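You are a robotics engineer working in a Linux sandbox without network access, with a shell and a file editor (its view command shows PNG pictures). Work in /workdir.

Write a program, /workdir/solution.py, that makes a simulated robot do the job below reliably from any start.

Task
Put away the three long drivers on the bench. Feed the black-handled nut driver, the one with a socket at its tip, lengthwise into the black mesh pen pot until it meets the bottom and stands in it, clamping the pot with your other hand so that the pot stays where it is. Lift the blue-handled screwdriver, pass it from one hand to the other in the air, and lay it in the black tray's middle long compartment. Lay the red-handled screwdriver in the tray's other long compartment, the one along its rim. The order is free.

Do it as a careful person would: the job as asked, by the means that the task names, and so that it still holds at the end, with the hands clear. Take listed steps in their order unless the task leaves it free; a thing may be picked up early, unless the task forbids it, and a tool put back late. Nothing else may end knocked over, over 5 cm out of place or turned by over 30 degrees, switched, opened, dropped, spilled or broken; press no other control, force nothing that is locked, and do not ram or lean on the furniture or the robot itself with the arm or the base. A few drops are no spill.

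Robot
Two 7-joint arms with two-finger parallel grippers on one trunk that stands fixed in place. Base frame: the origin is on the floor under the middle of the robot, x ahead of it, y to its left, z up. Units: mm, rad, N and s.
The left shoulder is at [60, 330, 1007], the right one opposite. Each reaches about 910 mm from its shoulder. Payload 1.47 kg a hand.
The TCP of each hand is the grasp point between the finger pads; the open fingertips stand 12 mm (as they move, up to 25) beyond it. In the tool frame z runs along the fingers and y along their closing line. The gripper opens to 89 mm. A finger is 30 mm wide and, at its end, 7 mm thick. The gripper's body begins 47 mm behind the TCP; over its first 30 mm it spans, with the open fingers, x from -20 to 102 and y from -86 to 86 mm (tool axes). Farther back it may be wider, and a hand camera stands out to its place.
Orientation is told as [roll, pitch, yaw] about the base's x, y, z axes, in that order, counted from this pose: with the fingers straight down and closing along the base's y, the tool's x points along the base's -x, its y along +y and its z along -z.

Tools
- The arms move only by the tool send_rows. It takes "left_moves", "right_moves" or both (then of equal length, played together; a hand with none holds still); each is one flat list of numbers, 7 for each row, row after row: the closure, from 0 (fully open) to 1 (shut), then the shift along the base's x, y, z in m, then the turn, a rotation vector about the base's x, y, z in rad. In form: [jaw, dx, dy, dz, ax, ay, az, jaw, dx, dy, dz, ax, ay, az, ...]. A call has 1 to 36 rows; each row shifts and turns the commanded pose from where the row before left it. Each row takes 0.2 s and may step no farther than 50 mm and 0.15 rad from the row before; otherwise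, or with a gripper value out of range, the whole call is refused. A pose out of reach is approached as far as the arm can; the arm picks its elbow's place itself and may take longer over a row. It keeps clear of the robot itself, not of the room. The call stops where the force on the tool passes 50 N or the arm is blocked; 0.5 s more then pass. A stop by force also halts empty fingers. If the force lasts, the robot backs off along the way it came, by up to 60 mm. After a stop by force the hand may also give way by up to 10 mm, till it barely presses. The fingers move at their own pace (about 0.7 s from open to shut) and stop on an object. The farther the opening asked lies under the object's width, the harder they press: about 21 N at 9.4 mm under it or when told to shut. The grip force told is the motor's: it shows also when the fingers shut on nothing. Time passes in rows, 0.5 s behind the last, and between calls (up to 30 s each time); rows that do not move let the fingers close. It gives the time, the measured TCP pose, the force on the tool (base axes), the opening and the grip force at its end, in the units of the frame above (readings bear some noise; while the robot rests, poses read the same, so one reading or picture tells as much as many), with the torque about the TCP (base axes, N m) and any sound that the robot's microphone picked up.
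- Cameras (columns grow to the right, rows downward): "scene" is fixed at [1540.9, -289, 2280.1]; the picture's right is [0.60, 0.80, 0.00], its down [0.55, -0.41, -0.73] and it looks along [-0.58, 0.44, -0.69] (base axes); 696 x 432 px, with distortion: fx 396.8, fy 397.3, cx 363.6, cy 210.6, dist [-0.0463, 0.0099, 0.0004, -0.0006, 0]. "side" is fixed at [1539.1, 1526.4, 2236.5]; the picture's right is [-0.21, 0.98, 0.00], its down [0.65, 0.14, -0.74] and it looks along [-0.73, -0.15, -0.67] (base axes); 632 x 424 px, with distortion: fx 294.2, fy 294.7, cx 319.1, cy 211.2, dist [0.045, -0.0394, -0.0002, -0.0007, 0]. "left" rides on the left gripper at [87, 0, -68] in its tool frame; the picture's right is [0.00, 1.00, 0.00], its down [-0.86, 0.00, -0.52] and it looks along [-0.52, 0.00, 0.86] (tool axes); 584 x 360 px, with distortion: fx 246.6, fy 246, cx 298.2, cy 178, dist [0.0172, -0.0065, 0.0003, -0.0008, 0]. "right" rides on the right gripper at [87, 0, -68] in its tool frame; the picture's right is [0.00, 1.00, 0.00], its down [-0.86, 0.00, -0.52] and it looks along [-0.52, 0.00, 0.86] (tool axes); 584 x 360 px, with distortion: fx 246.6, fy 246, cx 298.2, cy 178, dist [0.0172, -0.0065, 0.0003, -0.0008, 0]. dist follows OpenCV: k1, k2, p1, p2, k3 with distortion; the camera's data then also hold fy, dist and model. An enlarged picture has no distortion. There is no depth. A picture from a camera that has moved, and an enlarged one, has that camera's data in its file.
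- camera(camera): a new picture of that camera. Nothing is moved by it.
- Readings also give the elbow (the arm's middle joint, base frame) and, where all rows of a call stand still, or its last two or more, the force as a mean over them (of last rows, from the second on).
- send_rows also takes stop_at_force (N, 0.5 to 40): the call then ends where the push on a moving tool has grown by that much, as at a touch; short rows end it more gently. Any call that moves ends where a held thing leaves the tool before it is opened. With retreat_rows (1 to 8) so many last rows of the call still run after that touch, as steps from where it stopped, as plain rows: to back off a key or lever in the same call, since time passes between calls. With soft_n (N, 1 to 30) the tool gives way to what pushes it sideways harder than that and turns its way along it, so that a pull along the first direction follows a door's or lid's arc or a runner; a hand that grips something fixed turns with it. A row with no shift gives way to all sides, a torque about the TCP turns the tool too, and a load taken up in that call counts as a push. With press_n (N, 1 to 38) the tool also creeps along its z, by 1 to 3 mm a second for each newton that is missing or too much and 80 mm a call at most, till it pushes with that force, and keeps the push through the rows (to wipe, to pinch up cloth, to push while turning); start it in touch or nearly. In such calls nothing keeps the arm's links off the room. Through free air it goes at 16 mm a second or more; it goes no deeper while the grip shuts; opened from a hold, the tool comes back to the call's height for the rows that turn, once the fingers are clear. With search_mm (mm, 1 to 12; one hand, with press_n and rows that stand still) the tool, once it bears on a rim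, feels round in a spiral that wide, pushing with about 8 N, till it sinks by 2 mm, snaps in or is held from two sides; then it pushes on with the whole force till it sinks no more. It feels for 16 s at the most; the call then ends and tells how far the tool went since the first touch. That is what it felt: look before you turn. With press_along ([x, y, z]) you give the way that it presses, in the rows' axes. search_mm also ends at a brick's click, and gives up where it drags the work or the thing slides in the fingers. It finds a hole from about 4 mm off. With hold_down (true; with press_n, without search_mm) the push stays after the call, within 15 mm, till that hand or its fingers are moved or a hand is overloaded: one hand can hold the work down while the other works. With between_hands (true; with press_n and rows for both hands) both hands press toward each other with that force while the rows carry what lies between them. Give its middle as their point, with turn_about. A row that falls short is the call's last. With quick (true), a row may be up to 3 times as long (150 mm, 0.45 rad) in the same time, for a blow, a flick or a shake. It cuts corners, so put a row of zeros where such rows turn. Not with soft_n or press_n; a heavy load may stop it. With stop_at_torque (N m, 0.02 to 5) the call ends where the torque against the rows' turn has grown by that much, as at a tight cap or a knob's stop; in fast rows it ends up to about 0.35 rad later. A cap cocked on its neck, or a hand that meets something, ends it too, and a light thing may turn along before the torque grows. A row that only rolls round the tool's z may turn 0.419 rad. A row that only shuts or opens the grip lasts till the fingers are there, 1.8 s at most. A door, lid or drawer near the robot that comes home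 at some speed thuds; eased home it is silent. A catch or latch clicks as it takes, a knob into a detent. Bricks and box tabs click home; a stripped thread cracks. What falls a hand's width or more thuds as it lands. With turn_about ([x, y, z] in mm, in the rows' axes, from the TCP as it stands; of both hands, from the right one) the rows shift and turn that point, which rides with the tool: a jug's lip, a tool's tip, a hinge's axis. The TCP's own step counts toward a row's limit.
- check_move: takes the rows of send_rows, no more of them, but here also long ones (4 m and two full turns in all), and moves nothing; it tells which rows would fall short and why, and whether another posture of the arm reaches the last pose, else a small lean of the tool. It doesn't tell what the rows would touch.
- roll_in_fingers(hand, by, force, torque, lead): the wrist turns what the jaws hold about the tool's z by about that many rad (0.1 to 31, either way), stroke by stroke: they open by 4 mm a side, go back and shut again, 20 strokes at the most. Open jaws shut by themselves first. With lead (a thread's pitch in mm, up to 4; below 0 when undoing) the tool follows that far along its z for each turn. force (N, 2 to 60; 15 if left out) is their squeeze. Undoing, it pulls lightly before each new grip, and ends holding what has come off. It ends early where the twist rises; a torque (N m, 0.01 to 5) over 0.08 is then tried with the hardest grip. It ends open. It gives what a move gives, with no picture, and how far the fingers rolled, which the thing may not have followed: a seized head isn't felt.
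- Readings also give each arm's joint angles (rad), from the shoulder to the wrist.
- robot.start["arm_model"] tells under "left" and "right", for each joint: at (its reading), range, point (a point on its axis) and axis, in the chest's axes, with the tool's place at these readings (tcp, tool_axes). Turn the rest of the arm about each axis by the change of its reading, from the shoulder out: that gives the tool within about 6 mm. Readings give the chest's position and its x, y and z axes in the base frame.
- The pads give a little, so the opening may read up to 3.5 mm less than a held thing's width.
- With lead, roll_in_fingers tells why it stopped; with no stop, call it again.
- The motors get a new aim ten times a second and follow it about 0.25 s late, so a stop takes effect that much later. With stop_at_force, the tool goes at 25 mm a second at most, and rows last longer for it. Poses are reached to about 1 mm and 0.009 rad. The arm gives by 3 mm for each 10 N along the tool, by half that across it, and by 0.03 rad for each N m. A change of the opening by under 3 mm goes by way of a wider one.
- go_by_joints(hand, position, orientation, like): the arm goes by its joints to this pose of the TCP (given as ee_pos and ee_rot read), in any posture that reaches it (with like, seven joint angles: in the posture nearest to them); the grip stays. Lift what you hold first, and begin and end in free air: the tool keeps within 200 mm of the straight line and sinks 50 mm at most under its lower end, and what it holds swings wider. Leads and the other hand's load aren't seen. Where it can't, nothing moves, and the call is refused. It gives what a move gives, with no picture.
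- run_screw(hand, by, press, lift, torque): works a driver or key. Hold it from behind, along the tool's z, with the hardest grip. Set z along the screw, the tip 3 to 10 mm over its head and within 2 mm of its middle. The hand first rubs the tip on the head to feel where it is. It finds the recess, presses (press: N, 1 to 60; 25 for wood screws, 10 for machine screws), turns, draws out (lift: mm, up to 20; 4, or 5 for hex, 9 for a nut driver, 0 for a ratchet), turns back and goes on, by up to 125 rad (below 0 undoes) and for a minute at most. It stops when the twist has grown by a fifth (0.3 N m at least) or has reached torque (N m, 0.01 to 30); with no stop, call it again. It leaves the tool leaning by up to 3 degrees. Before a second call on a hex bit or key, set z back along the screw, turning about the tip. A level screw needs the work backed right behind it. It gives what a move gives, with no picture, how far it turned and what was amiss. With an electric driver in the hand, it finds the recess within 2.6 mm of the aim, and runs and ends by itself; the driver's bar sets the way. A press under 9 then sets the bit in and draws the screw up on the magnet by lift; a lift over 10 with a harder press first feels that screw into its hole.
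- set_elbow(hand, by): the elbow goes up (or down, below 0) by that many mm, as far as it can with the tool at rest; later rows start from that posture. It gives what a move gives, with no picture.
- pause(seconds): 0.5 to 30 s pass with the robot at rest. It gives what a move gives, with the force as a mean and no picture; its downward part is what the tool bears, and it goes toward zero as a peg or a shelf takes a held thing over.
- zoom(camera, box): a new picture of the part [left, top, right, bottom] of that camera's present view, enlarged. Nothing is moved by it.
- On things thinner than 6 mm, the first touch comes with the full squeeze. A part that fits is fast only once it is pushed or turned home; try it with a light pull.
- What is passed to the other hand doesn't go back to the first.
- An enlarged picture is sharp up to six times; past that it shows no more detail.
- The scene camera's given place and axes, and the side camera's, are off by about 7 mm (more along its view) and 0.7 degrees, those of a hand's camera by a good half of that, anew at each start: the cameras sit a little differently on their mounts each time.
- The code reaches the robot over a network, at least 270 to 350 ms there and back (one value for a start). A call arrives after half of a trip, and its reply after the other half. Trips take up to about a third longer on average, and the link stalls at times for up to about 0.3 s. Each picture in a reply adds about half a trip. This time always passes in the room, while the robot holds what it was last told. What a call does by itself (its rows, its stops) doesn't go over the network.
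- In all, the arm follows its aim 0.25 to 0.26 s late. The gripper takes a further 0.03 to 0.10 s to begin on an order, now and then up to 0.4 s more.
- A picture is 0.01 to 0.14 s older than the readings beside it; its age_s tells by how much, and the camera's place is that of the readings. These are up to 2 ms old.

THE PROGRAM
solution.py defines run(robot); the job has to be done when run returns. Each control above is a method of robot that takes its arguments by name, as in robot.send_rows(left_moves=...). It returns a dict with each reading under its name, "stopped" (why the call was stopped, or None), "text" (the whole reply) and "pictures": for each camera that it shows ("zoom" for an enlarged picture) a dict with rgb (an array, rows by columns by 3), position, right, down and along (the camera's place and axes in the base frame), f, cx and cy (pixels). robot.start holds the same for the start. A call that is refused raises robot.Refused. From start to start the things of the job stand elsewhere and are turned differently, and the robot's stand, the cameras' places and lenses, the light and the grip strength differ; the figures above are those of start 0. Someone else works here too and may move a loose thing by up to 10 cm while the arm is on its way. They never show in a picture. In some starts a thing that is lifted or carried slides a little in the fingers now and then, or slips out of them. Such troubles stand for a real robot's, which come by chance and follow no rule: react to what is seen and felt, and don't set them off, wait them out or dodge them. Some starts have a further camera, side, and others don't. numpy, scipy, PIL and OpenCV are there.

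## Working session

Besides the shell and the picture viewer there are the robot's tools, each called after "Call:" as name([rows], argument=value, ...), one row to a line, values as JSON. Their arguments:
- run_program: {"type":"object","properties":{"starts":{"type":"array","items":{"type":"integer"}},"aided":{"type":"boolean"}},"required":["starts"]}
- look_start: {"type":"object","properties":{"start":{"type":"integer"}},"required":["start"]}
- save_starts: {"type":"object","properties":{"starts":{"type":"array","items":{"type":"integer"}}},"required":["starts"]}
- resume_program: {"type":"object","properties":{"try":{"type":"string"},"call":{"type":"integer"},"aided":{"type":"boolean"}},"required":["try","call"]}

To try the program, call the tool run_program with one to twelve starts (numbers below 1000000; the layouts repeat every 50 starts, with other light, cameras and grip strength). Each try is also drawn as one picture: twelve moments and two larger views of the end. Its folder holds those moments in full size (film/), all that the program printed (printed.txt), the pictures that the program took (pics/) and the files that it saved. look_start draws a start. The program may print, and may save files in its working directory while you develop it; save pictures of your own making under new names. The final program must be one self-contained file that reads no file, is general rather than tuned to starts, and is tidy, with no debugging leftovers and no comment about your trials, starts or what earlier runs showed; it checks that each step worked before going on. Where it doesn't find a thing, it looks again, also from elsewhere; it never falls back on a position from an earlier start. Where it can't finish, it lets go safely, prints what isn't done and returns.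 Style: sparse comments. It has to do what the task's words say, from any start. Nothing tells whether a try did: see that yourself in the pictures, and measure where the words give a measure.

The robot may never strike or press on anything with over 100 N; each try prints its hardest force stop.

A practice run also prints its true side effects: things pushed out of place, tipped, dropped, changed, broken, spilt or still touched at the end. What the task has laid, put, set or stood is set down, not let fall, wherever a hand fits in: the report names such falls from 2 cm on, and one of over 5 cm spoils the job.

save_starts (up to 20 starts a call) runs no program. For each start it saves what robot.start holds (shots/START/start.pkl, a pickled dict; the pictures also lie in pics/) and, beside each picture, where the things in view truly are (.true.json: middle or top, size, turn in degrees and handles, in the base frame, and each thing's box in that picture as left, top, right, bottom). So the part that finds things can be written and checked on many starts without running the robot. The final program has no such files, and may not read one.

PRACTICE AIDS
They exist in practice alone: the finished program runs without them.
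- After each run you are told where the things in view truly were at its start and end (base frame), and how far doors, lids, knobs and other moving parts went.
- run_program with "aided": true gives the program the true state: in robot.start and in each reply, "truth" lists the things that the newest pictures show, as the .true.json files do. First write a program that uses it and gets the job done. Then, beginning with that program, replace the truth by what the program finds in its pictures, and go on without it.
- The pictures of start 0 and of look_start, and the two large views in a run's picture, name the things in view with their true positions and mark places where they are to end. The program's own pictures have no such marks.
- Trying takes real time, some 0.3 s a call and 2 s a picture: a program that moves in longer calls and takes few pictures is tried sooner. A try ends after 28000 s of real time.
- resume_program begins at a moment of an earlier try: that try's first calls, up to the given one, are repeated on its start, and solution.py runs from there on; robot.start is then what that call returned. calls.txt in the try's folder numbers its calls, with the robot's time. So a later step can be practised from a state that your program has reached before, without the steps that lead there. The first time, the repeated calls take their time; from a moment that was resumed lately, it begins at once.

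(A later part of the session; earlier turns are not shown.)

View /workdir/v/a.png

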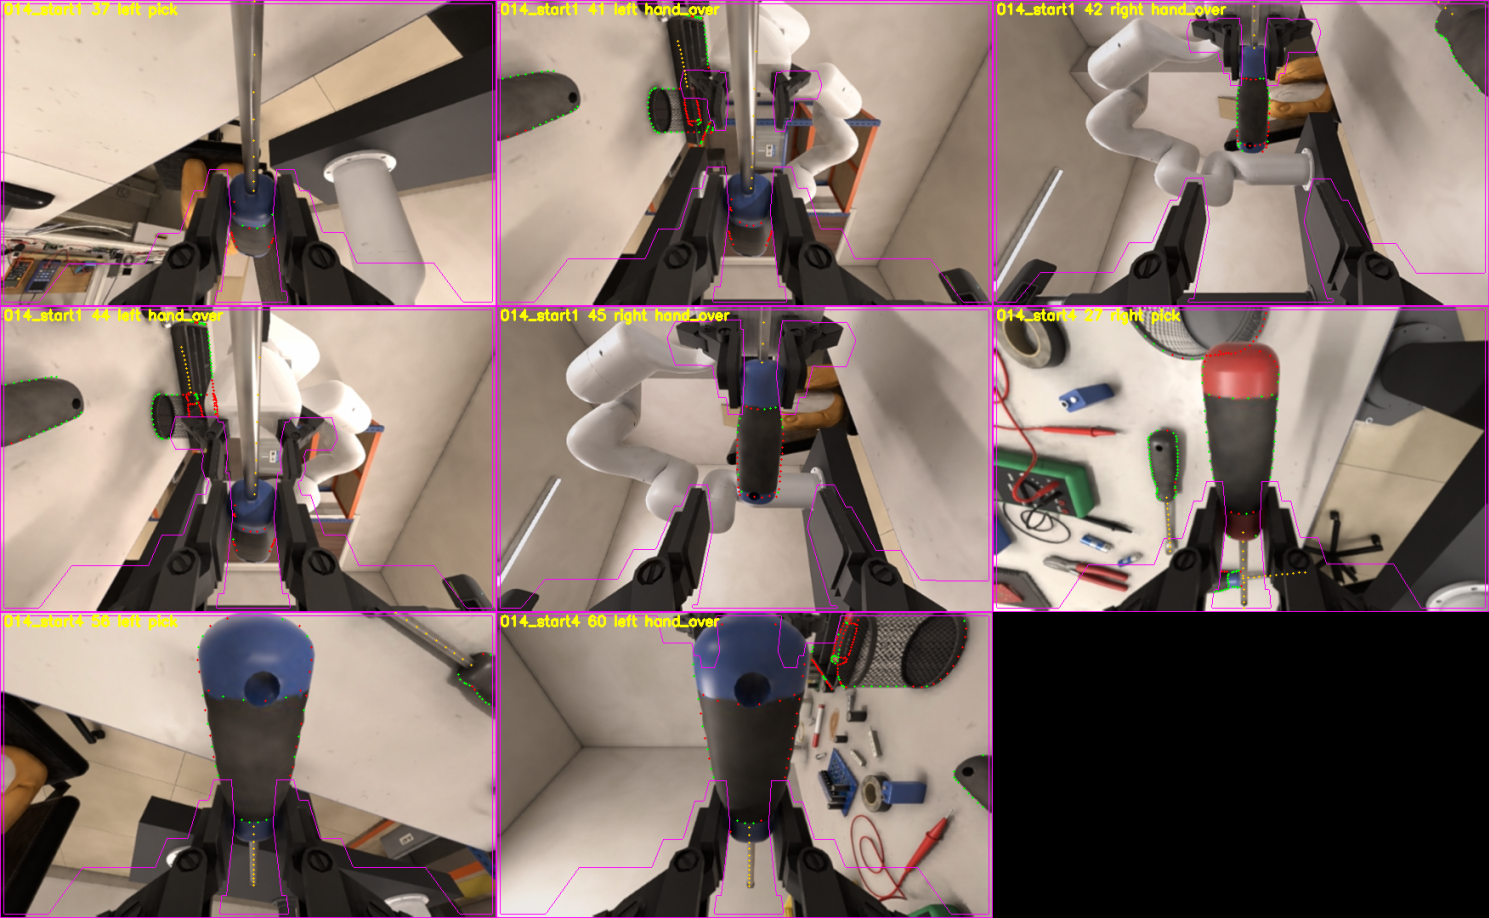

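```bash
cd /workdir && wc -l src/* && cat src/a_head.py src/b_vision.py
```

```text
   84 src/a_head.py
  503 src/b_vision.py
  178 src/c_arms.py
  240 src/d_space.py
  452 src/e_job.py
   63 src/z_dev.py
 1520 total
"""Puts the two screwdrivers into the tray and the nut driver into the pen pot. Units: mm, rad, N."""
from contextlib import suppress
from itertools import islice, product

import cv2
import numpy as np
from scipy.linalg import null_space
from scipy.spatial.distance import cdist
from scipy.spatial.transform import Rotation

X, Y, Z = np.eye(3)
HANDS = ("left", "right")
OTHER = {"left": "right", "right": "left"}
SIDE = {"left": 1, "right": -1}
FINGERS_DOWN = np.diag([-1.0, 1.0, -1.0])
FULL_OPEN = 88.9
BENCH_GUESS = 750.0


class Failed(Exception):
    """A step did not work; it may be tried again."""


class OutOfReach(Failed):
    """No grip was found for this hand."""


class Lost(Failed):
    """A thing is not where it was last seen."""

    def __init__(self, thing):
        super().__init__(f"the {thing.name} is not where it was")
        self.thing = thing


def unit(v):
    return v / np.maximum(np.linalg.norm(v, axis=-1, keepdims=True), 1e-9)


def across(v, axis):
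    """The direction of v's part at right angles to axis."""
    return unit(v - np.sum(v * axis, -1, keepdims=True) * axis)


def turn(axis, degrees):
    return Rotation.from_rotvec(np.radians(degrees) * axis).as_matrix()


def heading(angle):
    return np.stack([np.cos(angle), np.sin(angle), np.zeros_like(angle)], -1)


def ramp(value, low, high):
    return np.clip((value - low) / (high - low), 0, 1)


def mean_where(values, where, empty=0.0):
    count = where.sum(-1)
    return np.where(count > 0, (values * where).sum(-1) / np.maximum(count, 1), empty)


def fingertip(width):
    """How far the fingertips stand beyond the TCP at this opening."""
    return np.sqrt(55.0 ** 2 - (width / 2 - 8.5) ** 2) - 29.8


class Pose:
    def __init__(self, p, R):
        self.p, self.R = np.asarray(p, float), np.asarray(R, float)

    def apply(self, points):
        return points @ self.R.T + self.p

    def local(self, points):
        return (points - self.p) @ self.R

    def shifted(self, by):
        return Pose(self.p + by, self.R)

    def back(self, by):
        return self.shifted(-by * self.R[:, 2])

    def turned(self, R, about):
        return Pose(about + R @ (self.p - about), R @ self.R)


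# ---------------------------------------------------------------- pictures

SHADE, RED, BLUE = range(3)


def sample(image, uv):
    """Bilinear look-up at an array of pixel positions."""
    flat = np.clip(uv.reshape(-1, 2), -9, 9999).astype(np.float32)
    padded = np.zeros((len(flat) // 2048 + 1, 2048, 2), np.float32)
    padded.reshape(-1, 2)[:len(flat)] = flat
    out = cv2.remap(image, padded, None, cv2.INTER_LINEAR, borderMode=cv2.BORDER_REPLICATE)
    return out.reshape(-1, *image.shape[2:])[:len(flat)].reshape(uv.shape[:-1] + image.shape[2:])


def find_edges(image, channel, uv, normal, reach):
    """Offset and strength of the best fall in brightness of a channel along each normal."""
    steps = np.arange(-reach - 1.5, reach + 1.51, 0.5)
    rows = np.arange(len(uv))
    beside = normal[:, ::-1] * [0.8, -0.8]
    line = uv[:, None] + normal[:, None] * steps[:, None]
    profile = sum(sample(image, line + k * beside[:, None]) for k in (-1, 0, 1))[rows, :, channel] / 3
    fall = profile[:, :-4] - profile[:, 4:]
    steps = steps[2:-2]
    score = fall * (0.3 + ramp(profile[:, :-4], 0.3, 0.6)) * (1 - 0.5 * (steps / (reach + 1)) ** 2)
    best = score[:, 1:-1].argmax(1) + 1
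    a, b, c = (fall[rows, best + k] for k in (-1, 0, 1))
    return steps[best] + 0.5 * np.clip(0.5 * (a - c) / np.minimum(a - 2 * b + c, -1e-6), -1, 1), b


def robust_step(jacobian, error, weight, scale, prior, prior_error):
    """One Gauss-Newton step with Cauchy weights."""
    step = np.zeros(jacobian.shape[1])
    for _ in range(4):
        w = weight / (1 + ((error + jacobian @ step) / scale) ** 2)
        H = jacobian.T @ (jacobian * w[:, None]) + prior.T @ prior
        step = -np.linalg.solve(H, jacobian.T @ (w * error) + prior.T @ prior_error)
    return step


class HandCamera:
    """Finds how a hand camera really sits on its mount, from the outline of the open fingers."""
    ALONG = unit(np.array([-0.5173, 0.0, 0.8558]))
    MOUNT = Pose([86.6, 0.0, -67.5], np.c_[Y, np.cross(ALONG, Y), ALONG])
    # Finger edges in the tool frame (y from the pad's face): ends, outward direction, points.
    EDGES = (((15.37, 2.5, 10.43), (15.37, 5.5, 10.43), Z, 3),
             ((12.0, 0.29, 11.49), (-12.0, 0.29, 11.49), -Y, 12),
             ((-14.41, -0.06, 9.0), (-14.41, -0.06, -14.0), -Y, 14),
             ((15.89, 6.87, 10.5), (15.89, 6.87, 1.0), Y, 8),
             ((8.08, 13.67, -6.0), (8.08, 13.76, -22.0), Y, 14))

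    def __init__(self, picture):
        self.K = np.array([[picture["f"], 0, picture["cx"]],
                           [0, picture.get("fy", picture["f"]), picture["cy"]], [0, 0, 1]])
        self.maps = cv2.initUndistortRectifyMap(self.K, np.array(picture.get("dist", np.zeros(5)), float), None,
                                                self.K, picture["rgb"].shape[1::-1], cv2.CV_32FC1)
        self.offset, self.brightest = np.zeros(6), None
        rows = [np.r_[(p + Y * FULL_OPEN / 2) * flip, unit(np.subtract(b, a)) * flip, out * flip]
                for flip in ([1, 1, 1], [1, -1, 1]) for a, b, out, n in self.EDGES for p in np.linspace(a, b, n)]
        self.points, self.tangents, self.outwards = np.split(np.array(rows), 3, axis=1)

    def straighten(self, picture):
        return cv2.remap(picture["rgb"], *self.maps, cv2.INTER_CUBIC,
                         borderMode=cv2.BORDER_REPLICATE).astype(np.float32)

    @staticmethod
    def corrected(pose, offset):
        return Pose(pose.apply(offset[:3]), pose.R @ Rotation.from_rotvec(offset[3:] / 1000).as_matrix())

    def project(self, offset, points):
        h = self.corrected(self.MOUNT, offset).local(points) @ self.K.T
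        return h[:, :2] / h[:, 2:]

    def outline(self, offset):
        uv = self.project(offset, self.points)
        normal = unit(self.project(offset, self.points + self.tangents) - uv)[:, ::-1] * [1, -1]
        out = self.project(offset, self.points + self.outwards) - uv
        return uv, normal * np.sign(np.sum(out * normal, 1))[:, None]

    def calibrate(self, picture):
        grey = self.straighten(picture).mean(2)
        first = self.brightest is None
        self.brightest = grey if first else np.maximum(self.brightest, grey)
        shade = 1 - self.brightest / np.percentile(self.brightest, 85)
        normal = self.outline(np.zeros(6))[1]
        grid = np.array(list(product(np.arange(-9, 9.1, 1.5), np.arange(-9, 9.1, 1.5), np.arange(-15, 15.1, 2.5))))
        h = (self.MOUNT.local(self.points) - grid[:, None]) @ self.K.T
        uv, soft = h[..., :2] / h[..., 2:], cv2.GaussianBlur(shade, (0, 0), 1.5)
        inside = sample(soft, uv - 3 * normal)
        score = np.clip(inside - sample(soft, uv + 3 * normal), -0.3, 0.3) + np.minimum(inside - 0.65, 0)
        offset = np.r_[grid[score.sum(1).argmax()], 0, 0, 0]
        prior = np.diag([1 / 4, 1 / 4, 1 / 7, 1 / 6, 1 / 6, 1 / 6])
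        for reach in (5, 3, 2, 2):
            uv, normal = self.outline(offset)
            found, strength = find_edges(np.dstack([shade] * 3), SHADE, uv, normal, reach)
            jacobian = np.array([np.sum((self.project(offset + d, self.points) - uv) * normal, 1)
                                 for d in np.eye(6) * 0.1]).T / 0.1
            weight = ramp(strength, 0.08, 0.28) * (uv[:, 1] < len(shade) - 5) / 0.3 ** 2
            offset = offset + robust_step(jacobian, -found, weight, 0.25 * reach, prior, prior @ offset)
        self.offset = offset


def finger_boxes(width):
    """Corners of boxes that cover the fingers and their links, in the tool frame."""
    tip, half = fingertip(width), width / 2
    spans = (((-16, 16), (half, half + 7.5), (tip - 42, tip)),
             ((-10, 10), (half, half + 14), (tip - 42, tip - 10)),
             ((-15, 15), (half + 2, half + 20), (tip - 58, tip - 38)),
             ((-9, 9), (half + 10, half + 50), (tip - 70, tip - 46)))
    return [np.array(list(product(*span))) * [1, side, 1] for span in spans for side in (1, -1)]


class View:
    """A hand camera's picture with its corrected place, colour maps and the fingers masked out."""

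    def __init__(self, picture, camera, grippers):
        axes = Rotation.from_matrix(np.c_[picture["right"], picture["down"], picture["along"]]).as_matrix()
        self.pose = camera.corrected(Pose(picture["position"], axes), camera.offset)
        self.eye, self.K = self.pose.p, camera.K
        self.rgb = cv2.GaussianBlur(camera.straighten(picture), (0, 0), 0.5)
        grey = self.rgb.mean(2)
        white = np.median(self.rgb[grey >= np.percentile(grey, 75)], axis=0) + 0.5
        r, g, b = np.moveaxis(self.rgb / white, 2, 0)
        self.edges = np.dstack([1 - np.minimum(np.minimum(r, g), b), 1.3 * (r - np.maximum(g, b)), 1.6 * (b - r)])
        self.light = np.maximum(np.maximum(r, g), b)
        self.grey = ramp((self.light - np.minimum(np.minimum(r, g), b)) / (self.light + 0.08), 0.42, 0.24)
        self.colours = np.dstack([ramp(self.light, 0.62, 0.45) * self.grey,
                                  ramp((r - np.maximum(g, b)) / (r + 0.08), 0.2, 0.4),
                                  ramp((b - np.maximum(r, 0.85 * g)) / (b + 0.08), 0.13, 0.3)])
        hidden = np.ones(grey.shape, np.uint8)
        hidden[3:-3, 3:-3] = 0
        for pose, width in grippers:
            for box in finger_boxes(width):
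                corners = pose.apply(box)
                if self.pose.local(corners)[:, 2].min() > 10:
                    cv2.fillConvexPoly(hidden, cv2.convexHull(self.project(corners).round().astype(np.int32)), 1)
        self.clear = 1 - cv2.dilate(hidden, np.ones((5, 5), np.uint8)).astype(np.float32)

    def project(self, points):
        h = (points - self.eye) @ (self.pose.R @ self.K.T)
        return np.where(h[..., 2:] > 5, h[..., :2] / np.maximum(h[..., 2:], 5), -99.0)

    def sees(self, uv):
        return sample(self.clear, uv) > 0.9

    def colours_at(self, points):
        uv = self.project(points)
        return sample(self.colours, uv), self.sees(uv)

    def dark_spots(self, height, step, reach=750):
        """Grid points at this height that look dark."""
        span = np.arange(-reach, reach, step)
        grid = np.stack(np.meshgrid(span + self.eye[0], span + self.eye[1], [height]), -1).reshape(-1, 3)
        grid = grid[(grid[:, 0] > 180) & (np.linalg.norm(grid - self.eye, axis=1) < 2.3 * (self.eye[2] - height))]
        colours, seen = self.colours_at(grid)
        return grid[seen & (colours[:, SHADE] > 0.3)]


# ---------------------------------------------------------------- things

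class Thing:
    """A shape that is fitted to pictures. Its methods take a batch of states, one per row."""

    def support(self, states, view, margin):
        """How well a picture bears the states out, from 0 to 1."""
        points, _, outward, channel, valid = self.outline(states, view.eye)
        inner, outer = view.project(points - margin * outward), view.project(points + margin * outward)
        seen = valid & view.sees(inner) & view.sees(outer)
        fall = (sample(view.edges, inner) - sample(view.edges, outer))[:, np.arange(len(channel)), channel]
        return mean_where(ramp(fall, 0.03, 0.25), seen) * ramp(mean_where(seen, valid), 0.1, self.SEEN)

    def measure(self, state, view, reach):
        points, tangent, outward, channel, valid = (a[0] if a.ndim > 1 else a
                                                    for a in self.outline(state[None], view.eye))
        uv = view.project(points)
        normal = unit(view.project(points + tangent) - uv)[:, ::-1] * [1, -1]
        normal *= np.sign(np.sum((view.project(points + outward) - uv) * normal, 1))[:, None]
        found, strength = find_edges(view.edges, channel, uv, normal, reach)
        seen = valid & view.sees(uv) & view.sees(uv + normal * found[:, None])
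        return uv, normal, found, ramp(strength, 0.03, 0.15) * seen, seen

    def refine(self, state, views, prior, around=None, start=5.0):
        """Moves a state onto the edges seen; prior @ (state - around) is kept small."""
        around = state if around is None else around
        for mm in (start, start * 0.7, start * 0.5, 2.0, 1.5, 1.5):
            parts = []
            for view in views:
                reach = max(2.0, round(mm * view.K[0, 0] / np.linalg.norm(state[:3] - view.eye)))
                uv, normal, found, weight, _ = self.measure(state, view, reach)
                moved = view.project(self.outline(state + np.diag(self.NUDGE), view.eye)[0])
                jacobian = (np.sum((moved - uv) * normal, 2) / np.array(self.NUDGE)[:, None]).T
                weight = weight * (np.abs(moved - uv).max((0, 2)) < 3)
                parts.append((jacobian, -found, weight, np.full(len(uv), 0.35 * reach)))
            jacobian, error, weight, scale = (np.concatenate(p) for p in zip(*parts))
            free = self.freedoms(state)
            step = robust_step(jacobian @ free, error, weight, scale, prior @ free, prior @ (state - around))
            state = self.tidy(state + free @ step)
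        return state

    def quality(self, state, view):
        """The share of the visible outline that lies on an edge, if the colours agree too."""
        limit = 0.9 + 0.7 * view.K[0, 0] / np.linalg.norm(state[:3] - view.eye)
        uv, normal, found, weight, seen = self.measure(state, view, round(2 * limit))
        _, _, _, channel, valid = self.outline(state[None], view.eye)
        if channel.any():
            seen &= (channel != SHADE) | (sample(view.colours, uv + 3 * limit * normal)[:, SHADE] < 0.6)
        share = mean_where(ramp(weight, 0.1, 0.6) * (np.abs(found) < limit), seen)
        return float(share * ramp(mean_where(seen, valid[0]), 0.1, self.SEEN) * self.likeness(state[None], view)[0])

    def best_fit(self, guesses, view, prior, margin, keep=5, around=None):
        """Refines the most promising of many guesses; returns the best state and its quality."""
        score = np.zeros(len(guesses))
        for first in range(0, len(guesses), 5000):
            likeness = self.likeness(guesses[first:first + 5000], view)
            likely = np.flatnonzero(likeness > 0.3)
            if len(likely):
                score[first + likely] = likeness[likely] * self.support(guesses[first + likely], view, margin)
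        fits = []
        while len(fits) < keep and score.max(initial=0) > 0.1:
            guess = guesses[score.argmax()]
            score[np.linalg.norm((guesses - guess) / self.NUDGE, axis=1) < self.APART] = 0
            state = self.refine(guess, [view], prior, around, margin + 2)
            fits.append((state, self.belief(state, view)))
        return max(fits, key=lambda fit: fit[1], default=(None, 0.0))
< truncated lines 318-327 >
...ngth."""
        return np.linalg.norm((state - other) / self.NUDGE) * self.NUDGE[0]

    def freedoms(self, state):
        return np.eye(len(state))

    def tidy(self, state):
        return state


class Driver(Thing):
    """State: the middle of the handle and the direction to the tip. s runs from the handle's end."""
    MIDDLE = 52.0
    PROFILE = np.array([(0, 2.0), (1, 6.5), (3, 12.2), (6, 15.1), (10, 16.0), (15, 16.2), (30, 16.3), (50, 16.1),
                        (58, 15.7), (66, 14.8), (74, 13.2), (80, 11.7), (86, 11.7), (92, 12.3), (96, 12.8),
                        (99, 12.2), (101.5, 10.7), (104, 4.0)])
    STATIONS = np.r_[1.5, 3, 5, 7, 10, 13, np.arange(20, 76, 5), 84, 88, 92, 95, 98, 100]
    NUDGE, APART, SEEN = (0.1, 0.1, 0.1, 0.002, 0.002, 0.002), 150, 0.45
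    PRIOR, LOOSE = np.diag([0.02, 0.02, 2.0, 1, 1, 150]), np.diag([0.02, 0.02, 0.08, 1, 1, 5])
    STANDING = np.diag([0.05, 0.05, 0.5, 8, 8, 8])

    def __init__(self, name, colour, length, handle, bands, rest):
        """bands: where the black grip begins and ends; rest: the height of the middle and the sag when it lies."""
        self.name, self.colour, self.length, self.handle, self.bands = name, colour, length, handle, bands
        self.height, self.sag = rest[0], np.radians(rest[1])

    def radius(self, s):
        return np.interp(s * (self.PROFILE[-1, 0] / self.handle), *self.PROFILE.T)

    def lying(self, foot, way, sag=0.0):
        """The state when it rests on a level surface, or sags by so many degrees more."""
        sag = self.sag + np.radians(sag)
        return np.concatenate([foot + self.height * Z, way * np.cos(sag) - Z * np.sin(sag)], -1)

    def point(self, state, s):
        return state[:3] + np.multiply.outer(np.subtract(s, self.MIDDLE), state[3:])

    def spheres(self, state):
        s = np.r_[np.linspace(15, 93, 8), np.linspace(110, self.length - 5, 12)]
        return np.c_[self.point(state, s), np.where(s < self.handle, self.radius(s), 6.0)]

    def freedoms(self, state):
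        return null_space([np.r_[0, 0, 0, state[3:]]])

    def tidy(self, state):
        return np.r_[state[:3], unit(state[3:])]

    def frame(self, states, eye):
        middle, axis = states[:, None, :3], unit(states[:, None, 3:])
        front = across(eye - middle, axis)
        return middle - self.MIDDLE * axis, axis, front, np.cross(axis, front)

    def outline(self, states, eye):
        end, axis, front, side = self.frame(states, eye)
        s, sign = np.tile(self.STATIONS, 2)[:, None], np.repeat([1, -1], len(self.STATIONS))[:, None]
        r, slope = self.radius(s), self.radius(s + 0.5) - self.radius(s - 0.5)
        along, off = (np.sum((eye - end) * v, -1, keepdims=True) for v in (axis, front))
        cos = (r - slope * (s - along)) / np.maximum(off, 1)
        valid = np.abs(cos[..., 0]) < 0.9
        cos = np.clip(cos, -0.9, 0.9)
        radial = cos * front + sign * np.sqrt(1 - cos ** 2) * side
        points, outward = end + s * axis + r * radial, unit(radial - slope * axis)
        tangent = np.cross(outward, unit(eye - points))
        painted = (s[:, 0] < self.bands[0]) | (s[:, 0] > self.bands[1])
        parts = [(points, tangent, outward, np.where(painted, self.colour, SHADE), valid)]
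        if self.colour != SHADE:
            angle = np.radians(np.arange(-50, 51, 20))[:, None]
            radial = np.cos(angle) * front + np.sin(angle) * side
            for s, way in zip(self.bands, (1, -1)):
                points = end + s * axis + self.radius(s) * radial
                parts.append((points, np.cross(axis, radial), way * axis + 0 * radial, np.full(6, self.colour),
                              np.sum(unit(eye - points) * radial, -1) > 0.15))
        return [np.concatenate(p, axis=min(p[0].ndim - 1, 1)) for p in zip(*parts)]

    def likeness(self, states, view):
        end, axis, front, side = self.frame(states, view.eye)

        def patch(stations, lean, channel):
            s, lean = (a.reshape(-1, 1) for a in np.meshgrid(stations, lean))
            radial = lean * side + np.sqrt(1 - lean ** 2) * front
            points = end + s * axis + self.radius(s) * radial
            normal = unit(radial - (self.radius(s + 0.5) - self.radius(s - 0.5)) * axis)
            colours, seen = view.colours_at(points)
            return mean_where(colours[..., channel], seen & (np.sum(normal * unit(view.eye - points), -1) > 0.25), np.nan)

        grip = ramp(np.nan_to_num(patch([24, 38, 52, 68], [-0.65, 0.65], SHADE)), 0.3, 0.8)
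        if self.colour == SHADE:
            ends = [patch(s, [-0.5, 0.5], SHADE) for s in ([9, 14], [86, 96])]
        else:
            ends = [patch(s, [-0.65, 0.65], self.colour) for s in ([5, 10], [86, 96])]
        unseen = np.isnan(ends)
        ends = np.where(unseen, 0.9, ramp(np.nan_to_num(ends), 0.15, 0.6))
        return grip * ends.min(0) * ~unseen.all(0)

    def belief(self, state, view):
        """The handle's quality, lowered if no shaft sticks out of it or if it lies among clutter."""
        end, axis, _, side = (v[0] for v in self.frame(state[None], view.eye))
        s = np.linspace(self.handle + 8, self.length - 30, 16)[:, None]
        uv = view.project(end + s * axis + np.linspace(-9, 9, 25)[:, None, None] * side)
        seen = view.sees(uv).all(0)
        shaft = 0.6
        if seen.sum() >= 3:
            profile = np.median(np.log(sample(view.light, uv[:, seen]) + 0.05), axis=1)
            shaft = ramp(np.ptp(profile - np.linspace(profile[0], profile[-1], len(profile))), 0.04, 0.16)
        s = np.linspace(-12, self.length, 30)[:, None]
        uv = view.project(end + s * axis + np.array([-1, 1])[:, None, None] * (self.radius(s) + 11) * side)
        light, seen = np.log(sample(view.light, uv) + 0.05).ravel(), view.sees(uv).ravel()
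        even = np.abs(light - np.median(light[seen] if seen.any() else light)) < 0.3
        plain = ramp(mean_where(even * sample(view.grey, uv).ravel(), seen), 0.5, 0.85)
        return self.quality(state, view) * (0.5 + 0.5 * shaft) * (0.65 + 0.35 * plain)

    def find(self, view, floor, near=None, sag=None):
        spots = view.dark_spots(floor + self.height, 4)
        if near is not None:
            spots = spots[np.linalg.norm(spots[:, :2] - near[:2], axis=1) < 140]
        ways = heading(np.radians(np.arange(0, 360, 6.0)))
        ahead, behind = (view.colours_at(spots[:, None] + d * ways) for d in (39, -43))
        good = ((ahead[0][..., self.colour] > 0.3) & ahead[1]) | ((behind[0][..., self.colour] > 0.3) & behind[1])
        if self.colour == SHADE:
            flanks = [view.colours_at(spots[:, None] + d * np.cross(Z, ways))[0][..., SHADE] for d in (30, -30)]
            good &= np.minimum(*flanks) < 0.5
        spot, way = np.nonzero(good)
        guesses = self.lying(spots[spot] - self.height * Z, ways[way], sag or 0.0)
        return self.best_fit(guesses, view, self.PRIOR if sag is None else self.LOOSE, 3.5, keep=8)

    def find_standing(self, view, pot):
        span, reach = np.arange(-100, 101, 3.5), self.length - self.MIDDLE
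        ring = heading(np.radians(np.arange(0, 360, 60.0)))
        tips = pot + Pot.FLOOR * Z + np.r_[[0 * Z], 14 * ring, 28 * ring]
        ups = np.array([(x, y, np.sqrt(reach ** 2 - x * x - y * y)) for x, y in product(span, span) if np.hypot(x, y) < 100])
        tips, ups = np.repeat(tips, len(ups), 0), np.tile(ups, (len(tips), 1))
        through = np.linalg.norm((tips + ups * Pot.HEIGHT / ups[:, 2:] - pot)[:, :2], axis=1) < Pot.INNER
        return self.best_fit(np.c_[tips + ups, -ups / reach][through], view, self.STANDING, 3.5)


class Pot(Thing):
    """State: the middle of its foot."""
    name = "pen pot"
    RADIUS, INNER, HEIGHT, FLOOR = 40.3, 37.0, 98.0, 2.0
    NUDGE, APART, SEEN = (0.1, 0.1, 0.1), 150, 0.6
    PRIOR, LOOSE = np.diag([0.02, 0.02, 1.0]), np.diag([0.02, 0.02, 0.05])
    height = 0.0

    def distance(self, state, points):
        out, up = np.linalg.norm(points[:, :2] - state[:2], axis=1) - self.RADIUS, points[:, 2] - state[2] - self.HEIGHT
        return np.hypot(np.maximum(out, 0), np.maximum(up, 0)) + np.minimum(np.maximum(out, up), 0)

    def outline(self, states, eye):
        foot = states[:, None]
        front = across(eye - foot + 1e-3, Z)
        off = np.sum((eye - foot) * front, -1, keepdims=True)
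        edge = np.arccos(self.RADIUS / np.maximum(off, self.RADIUS))
        rim, base, wall = np.linspace(0, 1, 30)[:, None], np.linspace(-1, 1, 14)[:, None], np.ones((8, 1))
        angle = np.concatenate([edge + rim * 2 * (np.pi - edge), base * edge, wall * edge, -wall * edge], 1)
        height = np.r_[[self.HEIGHT - 1.5] * 30, [1.0] * 14, np.tile(np.linspace(12, 86, 8), 2)][:, None]
        radius = np.r_[[self.RADIUS] * 44, [self.RADIUS - 1] * 16][:, None]
        radial = np.cos(angle) * front + np.sin(angle) * np.cross(Z, front)
        tangent = np.cross(Z, radial)
        tangent[:, 44:] = Z
        valid = (np.arange(60) < 30) | (off[..., 0] > 1.3 * self.RADIUS)
        return foot + radius * radial + height * Z, tangent, radial, np.full(60, SHADE), valid

    def likeness(self, states, view):
        ring = heading(np.radians(np.arange(0, 360, 20.0)))
        score = 1.0
        for points, low, high in ((22 * ring + self.FLOOR * Z, 0.25, 0.45), (38 * ring + 95 * Z, 0.3, 0.5)):
            uv = view.project(states[:, None] + points)
            score = score * ramp(mean_where(sample(view.edges, uv)[..., SHADE], view.sees(uv)), low, high)
            score = score * ramp(sample(view.colours, uv)[..., 1:].max(-1).mean(-1), 0.5, 0.2)
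        return score

    def find(self, view, floor, near=None):
        span = np.arange(-140, 141, 2.5)
        spots = (view.dark_spots(floor, 3) if near is None else
                 np.stack(np.meshgrid(span + near[0], span + near[1], [floor]), -1).reshape(-1, 3))
        return self.best_fit(spots, view, self.PRIOR, 2.5)


class Tray(Thing):
    """State: the middle of its foot and its turn. The long compartments lie on its +y side."""
    name = "tray"
    HALF, FOOT, RIM, FLOOR = np.array([150.0, 120.0]), np.array([140.0, 110.0]), 33.0, 4.0
    MIDDLE_LANE, RIM_LANE = 4.5, 76.5
    # Boxes as middle and half size: outer walls, long dividers, short dividers.
    WALLS = np.array([(145, 0, 17.5, 5, 120, 17.5), (-145, 0, 17.5, 5, 120, 17.5),
                      (0, 114.5, 17.5, 150, 5.5, 17.5), (0, -114.5, 17.5, 150, 5.5, 17.5), (0, 43.5, 15, 140, 1.5, 15),
                      (0, -35, 15, 140, 1.5, 15), (47, -75, 15, 1.5, 40, 15), (-47, -75, 15, 1.5, 40, 15)])
    NUDGE, APART, SEEN = (0.1, 0.1, 0.1, 0.001), 250, 0.45
    PRIOR, LOOSE = np.diag([0.02, 0.02, 1.5, 1]), np.diag([0.02, 0.02, 0.05, 1])
    height = 0.0

    def pose(self, state):
        return Pose(state[:3], turn(Z, np.degrees(state[3])))

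    def distance(self, state, points):
        """From the walls and dividers."""
        out = np.abs(self.pose(state).local(points)[:, None] - self.WALLS[:, :3]) - self.WALLS[:, 3:]
        return (np.linalg.norm(np.maximum(out, 0), axis=2) + np.minimum(out.max(2), 0)).min(1)

    def place(self, states, points):
        along = heading(states[:, 3])[:, None]
        return points[:, :1] * along + points[:, 1:2] * np.cross(Z, along) + points[:, 2:] * Z

    def outline(self, states, eye):
        rows = [(sign * normal, t * tangent, tangent) for normal, tangent, half in ((X, Y, 102), (Y, X, 132))
                for sign in (1, -1) for t in np.linspace(-half, half, half // 5)]
        normal, shift, tangent = (np.array(a) for a in zip(*rows))
        points = states[:, None, :3] + self.place(states, normal * np.r_[self.HALF, 0] + shift + self.RIM * Z)
        outward = self.place(states, normal)
        sight = eye - points
        valid = np.sum(sight * outward, -1) < 0.3 * sight[..., 2]
        return points, self.place(states, tangent), outward, np.full(len(rows), SHADE), valid

    def likeness(self, states, view):
        grid = np.array(list(product(np.linspace(-130, 130, 5), np.linspace(-100, 100, 5), [self.RIM])))
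        uv = view.project(states[:, None, :3] + self.place(states, grid))
        seen = view.sees(uv)
        dark = ramp(sample(view.edges, uv)[..., SHADE], 0.3, 0.5)
        return ramp(mean_where(dark, seen), 0.6, 0.85) * (seen.sum(1) >= 6)

    def profiles(self, state, view):
        """For each divider in view, the tray's axis that crosses it and the brightness along that, mm by mm."""
        for x, y, _, half_x, half_y, _ in self.WALLS[4:]:
            axis = int(half_x > half_y)
            line = [x, y, 30] + np.linspace(-0.8, 0.8, 20)[:, None] * max(half_x, half_y) * (Y, X)[axis]
            uv = view.project(self.pose(state).apply(line + np.arange(-15, 16)[:, None, None] * (X, Y)[axis]))
            seen = view.sees(uv).all(0)
            if seen.sum() > 4:
                yield axis, np.median(np.log(sample(view.light, uv[:, seen]) + 0.05), axis=1)

    def dividers(self, state, view):
        """How plainly the dividers show where this state has them."""
        contrasts = np.array([np.ptp(profile[9:-9]) for _, profile in self.profiles(state, view)])
        return ramp(contrasts, 0.08, 0.3).sum() / max(len(contrasts), 3)

    def align(self, state, view):
        """Shifts a state onto the light top edges of the dividers, which show even from close by."""
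        ridges = np.zeros((2, 23))
        for axis, profile in self.profiles(state, view):
            ridges[axis] += np.maximum(profile[4:-4] - np.maximum(profile[:-8], profile[8:]), 0)
        if ridges.max(1).min() < 0.11:
            raise Lost(self)
        return np.r_[self.pose(state).apply(np.r_[ridges.argmax(1) - 11, 0]), state[3]]

    def turns(self, state):
        return state, state + [0, 0, 0, np.pi]

    def belief(self, state, view):
        return self.quality(state, view) * ramp(max(self.dividers(s, view) for s in self.turns(state)), 0.1, 0.6)

    def find(self, view, floor, near=None):
        spots = view.dark_spots(floor + self.RIM, 10) - self.RIM * Z
        turns = np.radians(np.arange(-90, 90, 5.0))
        if near is not None:
            span = np.arange(-120, 121, 10.0)
            spots = np.stack(np.meshgrid(span + near[0], span + near[1], [floor]), -1).reshape(-1, 3)
            turns = near[3] + np.radians(np.arange(-30, 31, 5.0))
        guesses = np.c_[np.repeat(spots, len(turns), 0), np.tile(turns, len(spots))]
        state, quality = self.best_fit(guesses, view, self.PRIOR, 9, keep=6)
        if state is not None and near is None:
            state = max(self.turns(state), key=lambda s: self.dividers(s, view))
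        return state, quality


NUT = Driver("nut driver", SHADE, 229.0, 104.0, (15.6, 80.0), (15.2, 2.3))
FLAT = Driver("blue screwdriver", BLUE, 213.0, 104.0, (15.6, 80.2), (15.1, 2.7))
CROSS = Driver("red screwdriver", RED, 203.0, 102.0, (16.5, 77.6), (14.2, 3.3))
DRIVERS = (FLAT, CROSS, NUT)
POT, TRAY = Pot(), Tray()
```

```bash
cd /workdir && cat src/c_arms.py
```

```text
# ---------------------------------------------------------------- arms

def hand_spheres(width):
    """Spheres (x, y, z, radius) that stand for the gripper, its camera and the wrist, in the tool frame."""
    tip, half = fingertip(width), width / 2
    joint = np.array([half + 9, tip - 46])
    knuckle = np.array([39 + 0.385 * width, -45 - 25 * (width / FULL_OPEN) ** 2.5])
    finger = ([(x, half + 3.3, tip - 3.3, 3.3) for x in (-12, -4, 4, 12)]
              + [(x, half + 6, tip - z, 6) for x in (-9, 0, 9) for z in (14, 24, 34)]
              + [(-7, *joint, 9), (7, *joint, 9), (0, *(joint + knuckle) / 2, 12), (0, *knuckle, 14),
                 (0, 36, -72, 22), (0, 14, -72, 26), (0, 20, -105, 32), (0, 12, -140, 38)])
    rest = [(0, 0, -180, 42), (0, 0, -215, 45), (88, 0, -81, 21), (62, 0, -102, 15), (-40, 0, -100, 24)]
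    return np.r_[finger, np.array(finger) * [1, -1, 1, 1], rest]


def placed(spheres, p, R):
    """The spheres at one or many poses."""
    middles = spheres[:, :3] @ np.swapaxes(R, -1, -2) + p[..., None, :]
    return np.concatenate([middles, np.broadcast_to(spheres[:, 3:], middles.shape[:-1] + (1,))], -1)


def stacked(poses):
    return np.array([pose.p for pose in poses]), np.array([pose.R for pose in poses])


def pointing(z, x):
    """The tool's axes with the fingers along z and the camera on the side of x."""
    z = unit(z)
    x = across(x, z)
    return np.c_[x, np.cross(z, x), z]


class Arm:
    """Kinematics for batches of joint angles."""
    EASY = np.array([0.0, 0.3, 0.0, 1.2, 0.0, 1.0, 0.0])
    PULL = np.array([0.12, 0.12, 0.4, 0.12, 0.12, 0.12, 0.04])
    SEEDS = np.array([[0, 0.3, 0, 1.2, 0, 1, roll] for roll in (-2, 0, 2)]
                     + [[0, 0.4, 0, 1.8, 1.5, 1.2, roll] for roll in (-2, 0, 2)])

    def __init__(self, start, hand):
        model, chest = start["arm_model"][hand], Pose(start["chest position"], np.transpose(start["chest axes"]))
        self.zero, (self.low, self.high) = np.array(model["at"]), np.transpose(model["range"])
        self.points, self.axes = chest.apply(np.array(model["point"])), unit(np.array(model["axis"]) @ chest.R.T)
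        self.tcp = chest.apply(np.array(model["tcp"]))
        self.tool = Rotation.from_matrix(chest.R @ np.transpose(model["tool_axes"])).as_matrix()
        self.cross = np.array([np.cross(np.eye(3), axis) for axis in self.axes])

    def forward(self, q):
        R, shift, points, axes = np.eye(3)[None], np.zeros((len(q), 3)), [], []
        for angle, point, axis, K in zip((q - self.zero).T[..., None, None], self.points, self.axes, self.cross):
            points.append(R @ point + shift)
            R = R @ (np.eye(3) + np.sin(angle) * K + (1 - np.cos(angle)) * (K @ K))
            axes.append(R @ axis)
            shift = points[-1] - R @ point
        return R @ self.tcp + shift, R @ self.tool, np.stack(points, 1), np.stack(axes, 1)

    def solve(self, p, R, q, rounds=36):
        """Joint angles near q for the poses, and what each posture costs (infinite if it falls short)."""
        for left in range(rounds, -1, -1):
            tcp, tool, points, axes = self.forward(q)
            error = np.c_[(p - tcp) / 300, Rotation.from_matrix(R @ tool.swapaxes(1, 2)).as_rotvec()]
            if not left:
                return q, np.where(np.abs(error).max(1) < 0.004, self.strain(q), np.inf)
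            J = np.concatenate([np.cross(axes, tcp[:, None] - points) / 300, axes], 2).swapaxes(1, 2)
            drift = self.PULL * (self.EASY - q) + np.clip(q, self.low + 0.5, self.high - 0.5) - q
            drift = drift[..., None] * (left > 6)
            gains = np.linalg.solve(J @ J.swapaxes(1, 2) + 1e-3 * np.eye(6), error[..., None] - J @ drift)
            step = (J.swapaxes(1, 2) @ gains + drift)[..., 0]
            step *= 0.4 / np.maximum(np.abs(step).max(1, keepdims=True), 0.4)
            q = np.clip(q + step, self.low + 0.05, self.high - 0.05)

    def strain(self, q):
        """Grows near a joint's stop, with the arm stretched, the wrist straight or the elbow swung out."""
        room = np.minimum(q - self.low, self.high - q)
        return (3 * (ramp(room, 0.45, 0) ** 2).sum(1) + 3 * ramp(q[:, 3], 2.2, 2.75) ** 2
                + 3 * ramp(q[:, 5], 0.5, 0) + 0.5 * q[:, 2] ** 2 + 2 * ramp(np.abs(q[:, 0]), 1.2, 2.0))

    def spheres(self, q, tool_spheres):
        """Spheres on the links from the elbow on, and those that ride on the tool."""
        tcp, tool, points, _ = self.forward(q)
        elbow, wrist = points[:, 3:4], points[:, 5:6]
        links = elbow + np.linspace(0, 1, 7)[:, None] * (wrist - elbow)
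        radii = np.broadcast_to(np.linspace(70, 55, 7)[:, None], (len(q), 7, 1))
        return np.concatenate([np.concatenate([links, radii], 2), placed(tool_spheres, tcp, tool)], 1)


class Rig:
    """The robot: its readings, plain moves and pictures."""

    def __init__(self, robot):
        self.robot, self.now = robot, robot.start
        self.arms = {hand: Arm(robot.start, hand) for hand in HANDS}
        self.jaw = {hand: max(0.0, 1 - self.width(hand) / FULL_OPEN) for hand in HANDS}
        self.cameras = {}

    def tool(self, hand):
        return Pose(self.now[hand + "_ee_pos"],
                    Rotation.from_euler("xyz", self.now[hand + "_ee_rot"]).as_matrix() @ FINGERS_DOWN)

    def joints(self, hand):
        return np.array(self.now[hand + "_joint angles"])

    def width(self, hand):
        return self.now[hand + "_width"]

    def call(self, control, **arguments):
        try:
            self.now = getattr(self.robot, control)(**arguments)
        except self.robot.Refused as refusal:
            raise Failed(f"{control} was refused: {refusal}") from None
        return self.now["stopped"]

    def rows(self, hand, steps, **options):
        """Plays steps (shift in mm, turn in rad); returns why they were stopped, if they were."""
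        rows = np.c_[np.full(len(steps), self.jaw[hand]), np.array(steps) / [1000, 1000, 1000, 1, 1, 1]]
        return self.call("send_rows", **{hand + "_moves": rows.ravel().tolist()}, **options)

    def way_to(self, hand, goal):
        tool = self.tool(hand)
        return np.r_[goal.p - tool.p, Rotation.from_matrix(goal.R @ tool.R.T).as_rotvec()]

    def line(self, hand, goal, step=22.0):
        """Moves straight to a pose through free air, easing in and out."""
        way = self.way_to(hand, goal)
        count = int(np.clip(2 + 1.6 * max(np.linalg.norm(way[:3]) / step, np.linalg.norm(way[3:]) / 0.1), 2, 35))
        shares = np.r_[np.diff(-0.5 * np.cos(np.linspace(0, np.pi, count + 1))), 0]
        stopped = self.rows(hand, shares[:, None] * way)
        if stopped or np.linalg.norm(self.way_to(hand, goal)[:3]) > 8:
            raise Failed(f"the {hand} hand did not get there ({stopped})")

    def feel(self, hand, goal, force, slow=0.0):
        """Moves towards a pose, creeping over the last stretch; tells whether the hand or its load touched something."""
        way = self.way_to(hand, goal)
        length = np.linalg.norm(way[:3])
        slow, creeping = min(slow, 0.9 * length), int(np.ceil(slow / 1.5))
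        quick = int(np.clip(1 + (length - slow) / 5, 1, 35 - creeping))
        shares = [(1 - slow / length) / quick] * quick + [slow / length / max(creeping, 1)] * creeping + [0]
        return bool(self.rows(hand, np.outer(shares, way), stop_at_force=force))

    def grip(self, hand, opening):
        self.jaw[hand] = float(np.clip(1 - opening / FULL_OPEN, 0, 1))
        self.rows(hand, np.zeros((4, 6)))
        return self.width(hand)

    def swing(self, hand, q):
        tcp, tool = self.arms[hand].forward(q[None])[:2]
        orientation = Rotation.from_matrix(tool[0] @ FINGERS_DOWN).as_euler("xyz")
        try:
            stopped = self.call("go_by_joints", hand=hand, position=tcp[0].tolist(), orientation=orientation.tolist(),
                                like=q.tolist())
        except Failed:
            stopped = self.trace(hand, q)
        if stopped or np.linalg.norm(self.tool(hand).p - tcp[0]) > 15:
            raise Failed(f"the {hand} arm did not get there")

    def trace(self, hand, q):
        """Follows by rows the tool's way of a move by the joints."""
        here = self.joints(hand)
        for count in (12, 22, 35, 70, 140):
            shares = 0.5 - 0.5 * np.cos(np.linspace(0, np.pi, count + 1))[:, None]
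            tcp, tool = self.arms[hand].forward(here + shares * (q - here))[:2]
            steps = np.c_[np.diff(tcp, axis=0), Rotation.from_matrix(tool[1:] @ tool[:-1].swapaxes(1, 2)).as_rotvec()]
            if np.linalg.norm(steps.reshape(-1, 2, 3), axis=2).max(0) @ [1 / 45, 1 / 0.14] < 1:
                break
        for first in range(0, count, 35):
            if stopped := self.rows(hand, steps[first:first + 35]):
                return stopped
        return None

    def view(self, hand, picture=None, calibrate=False):
        picture = picture or self.robot.camera(camera=hand)["pictures"][hand]
        if hand not in self.cameras:
            self.cameras[hand] = HandCamera(picture)
        if calibrate and self.width(hand) > FULL_OPEN - 0.6:
            self.cameras[hand].calibrate(picture)
        return View(picture, self.cameras[hand], [(self.tool(h), self.width(h)) for h in HANDS])
```

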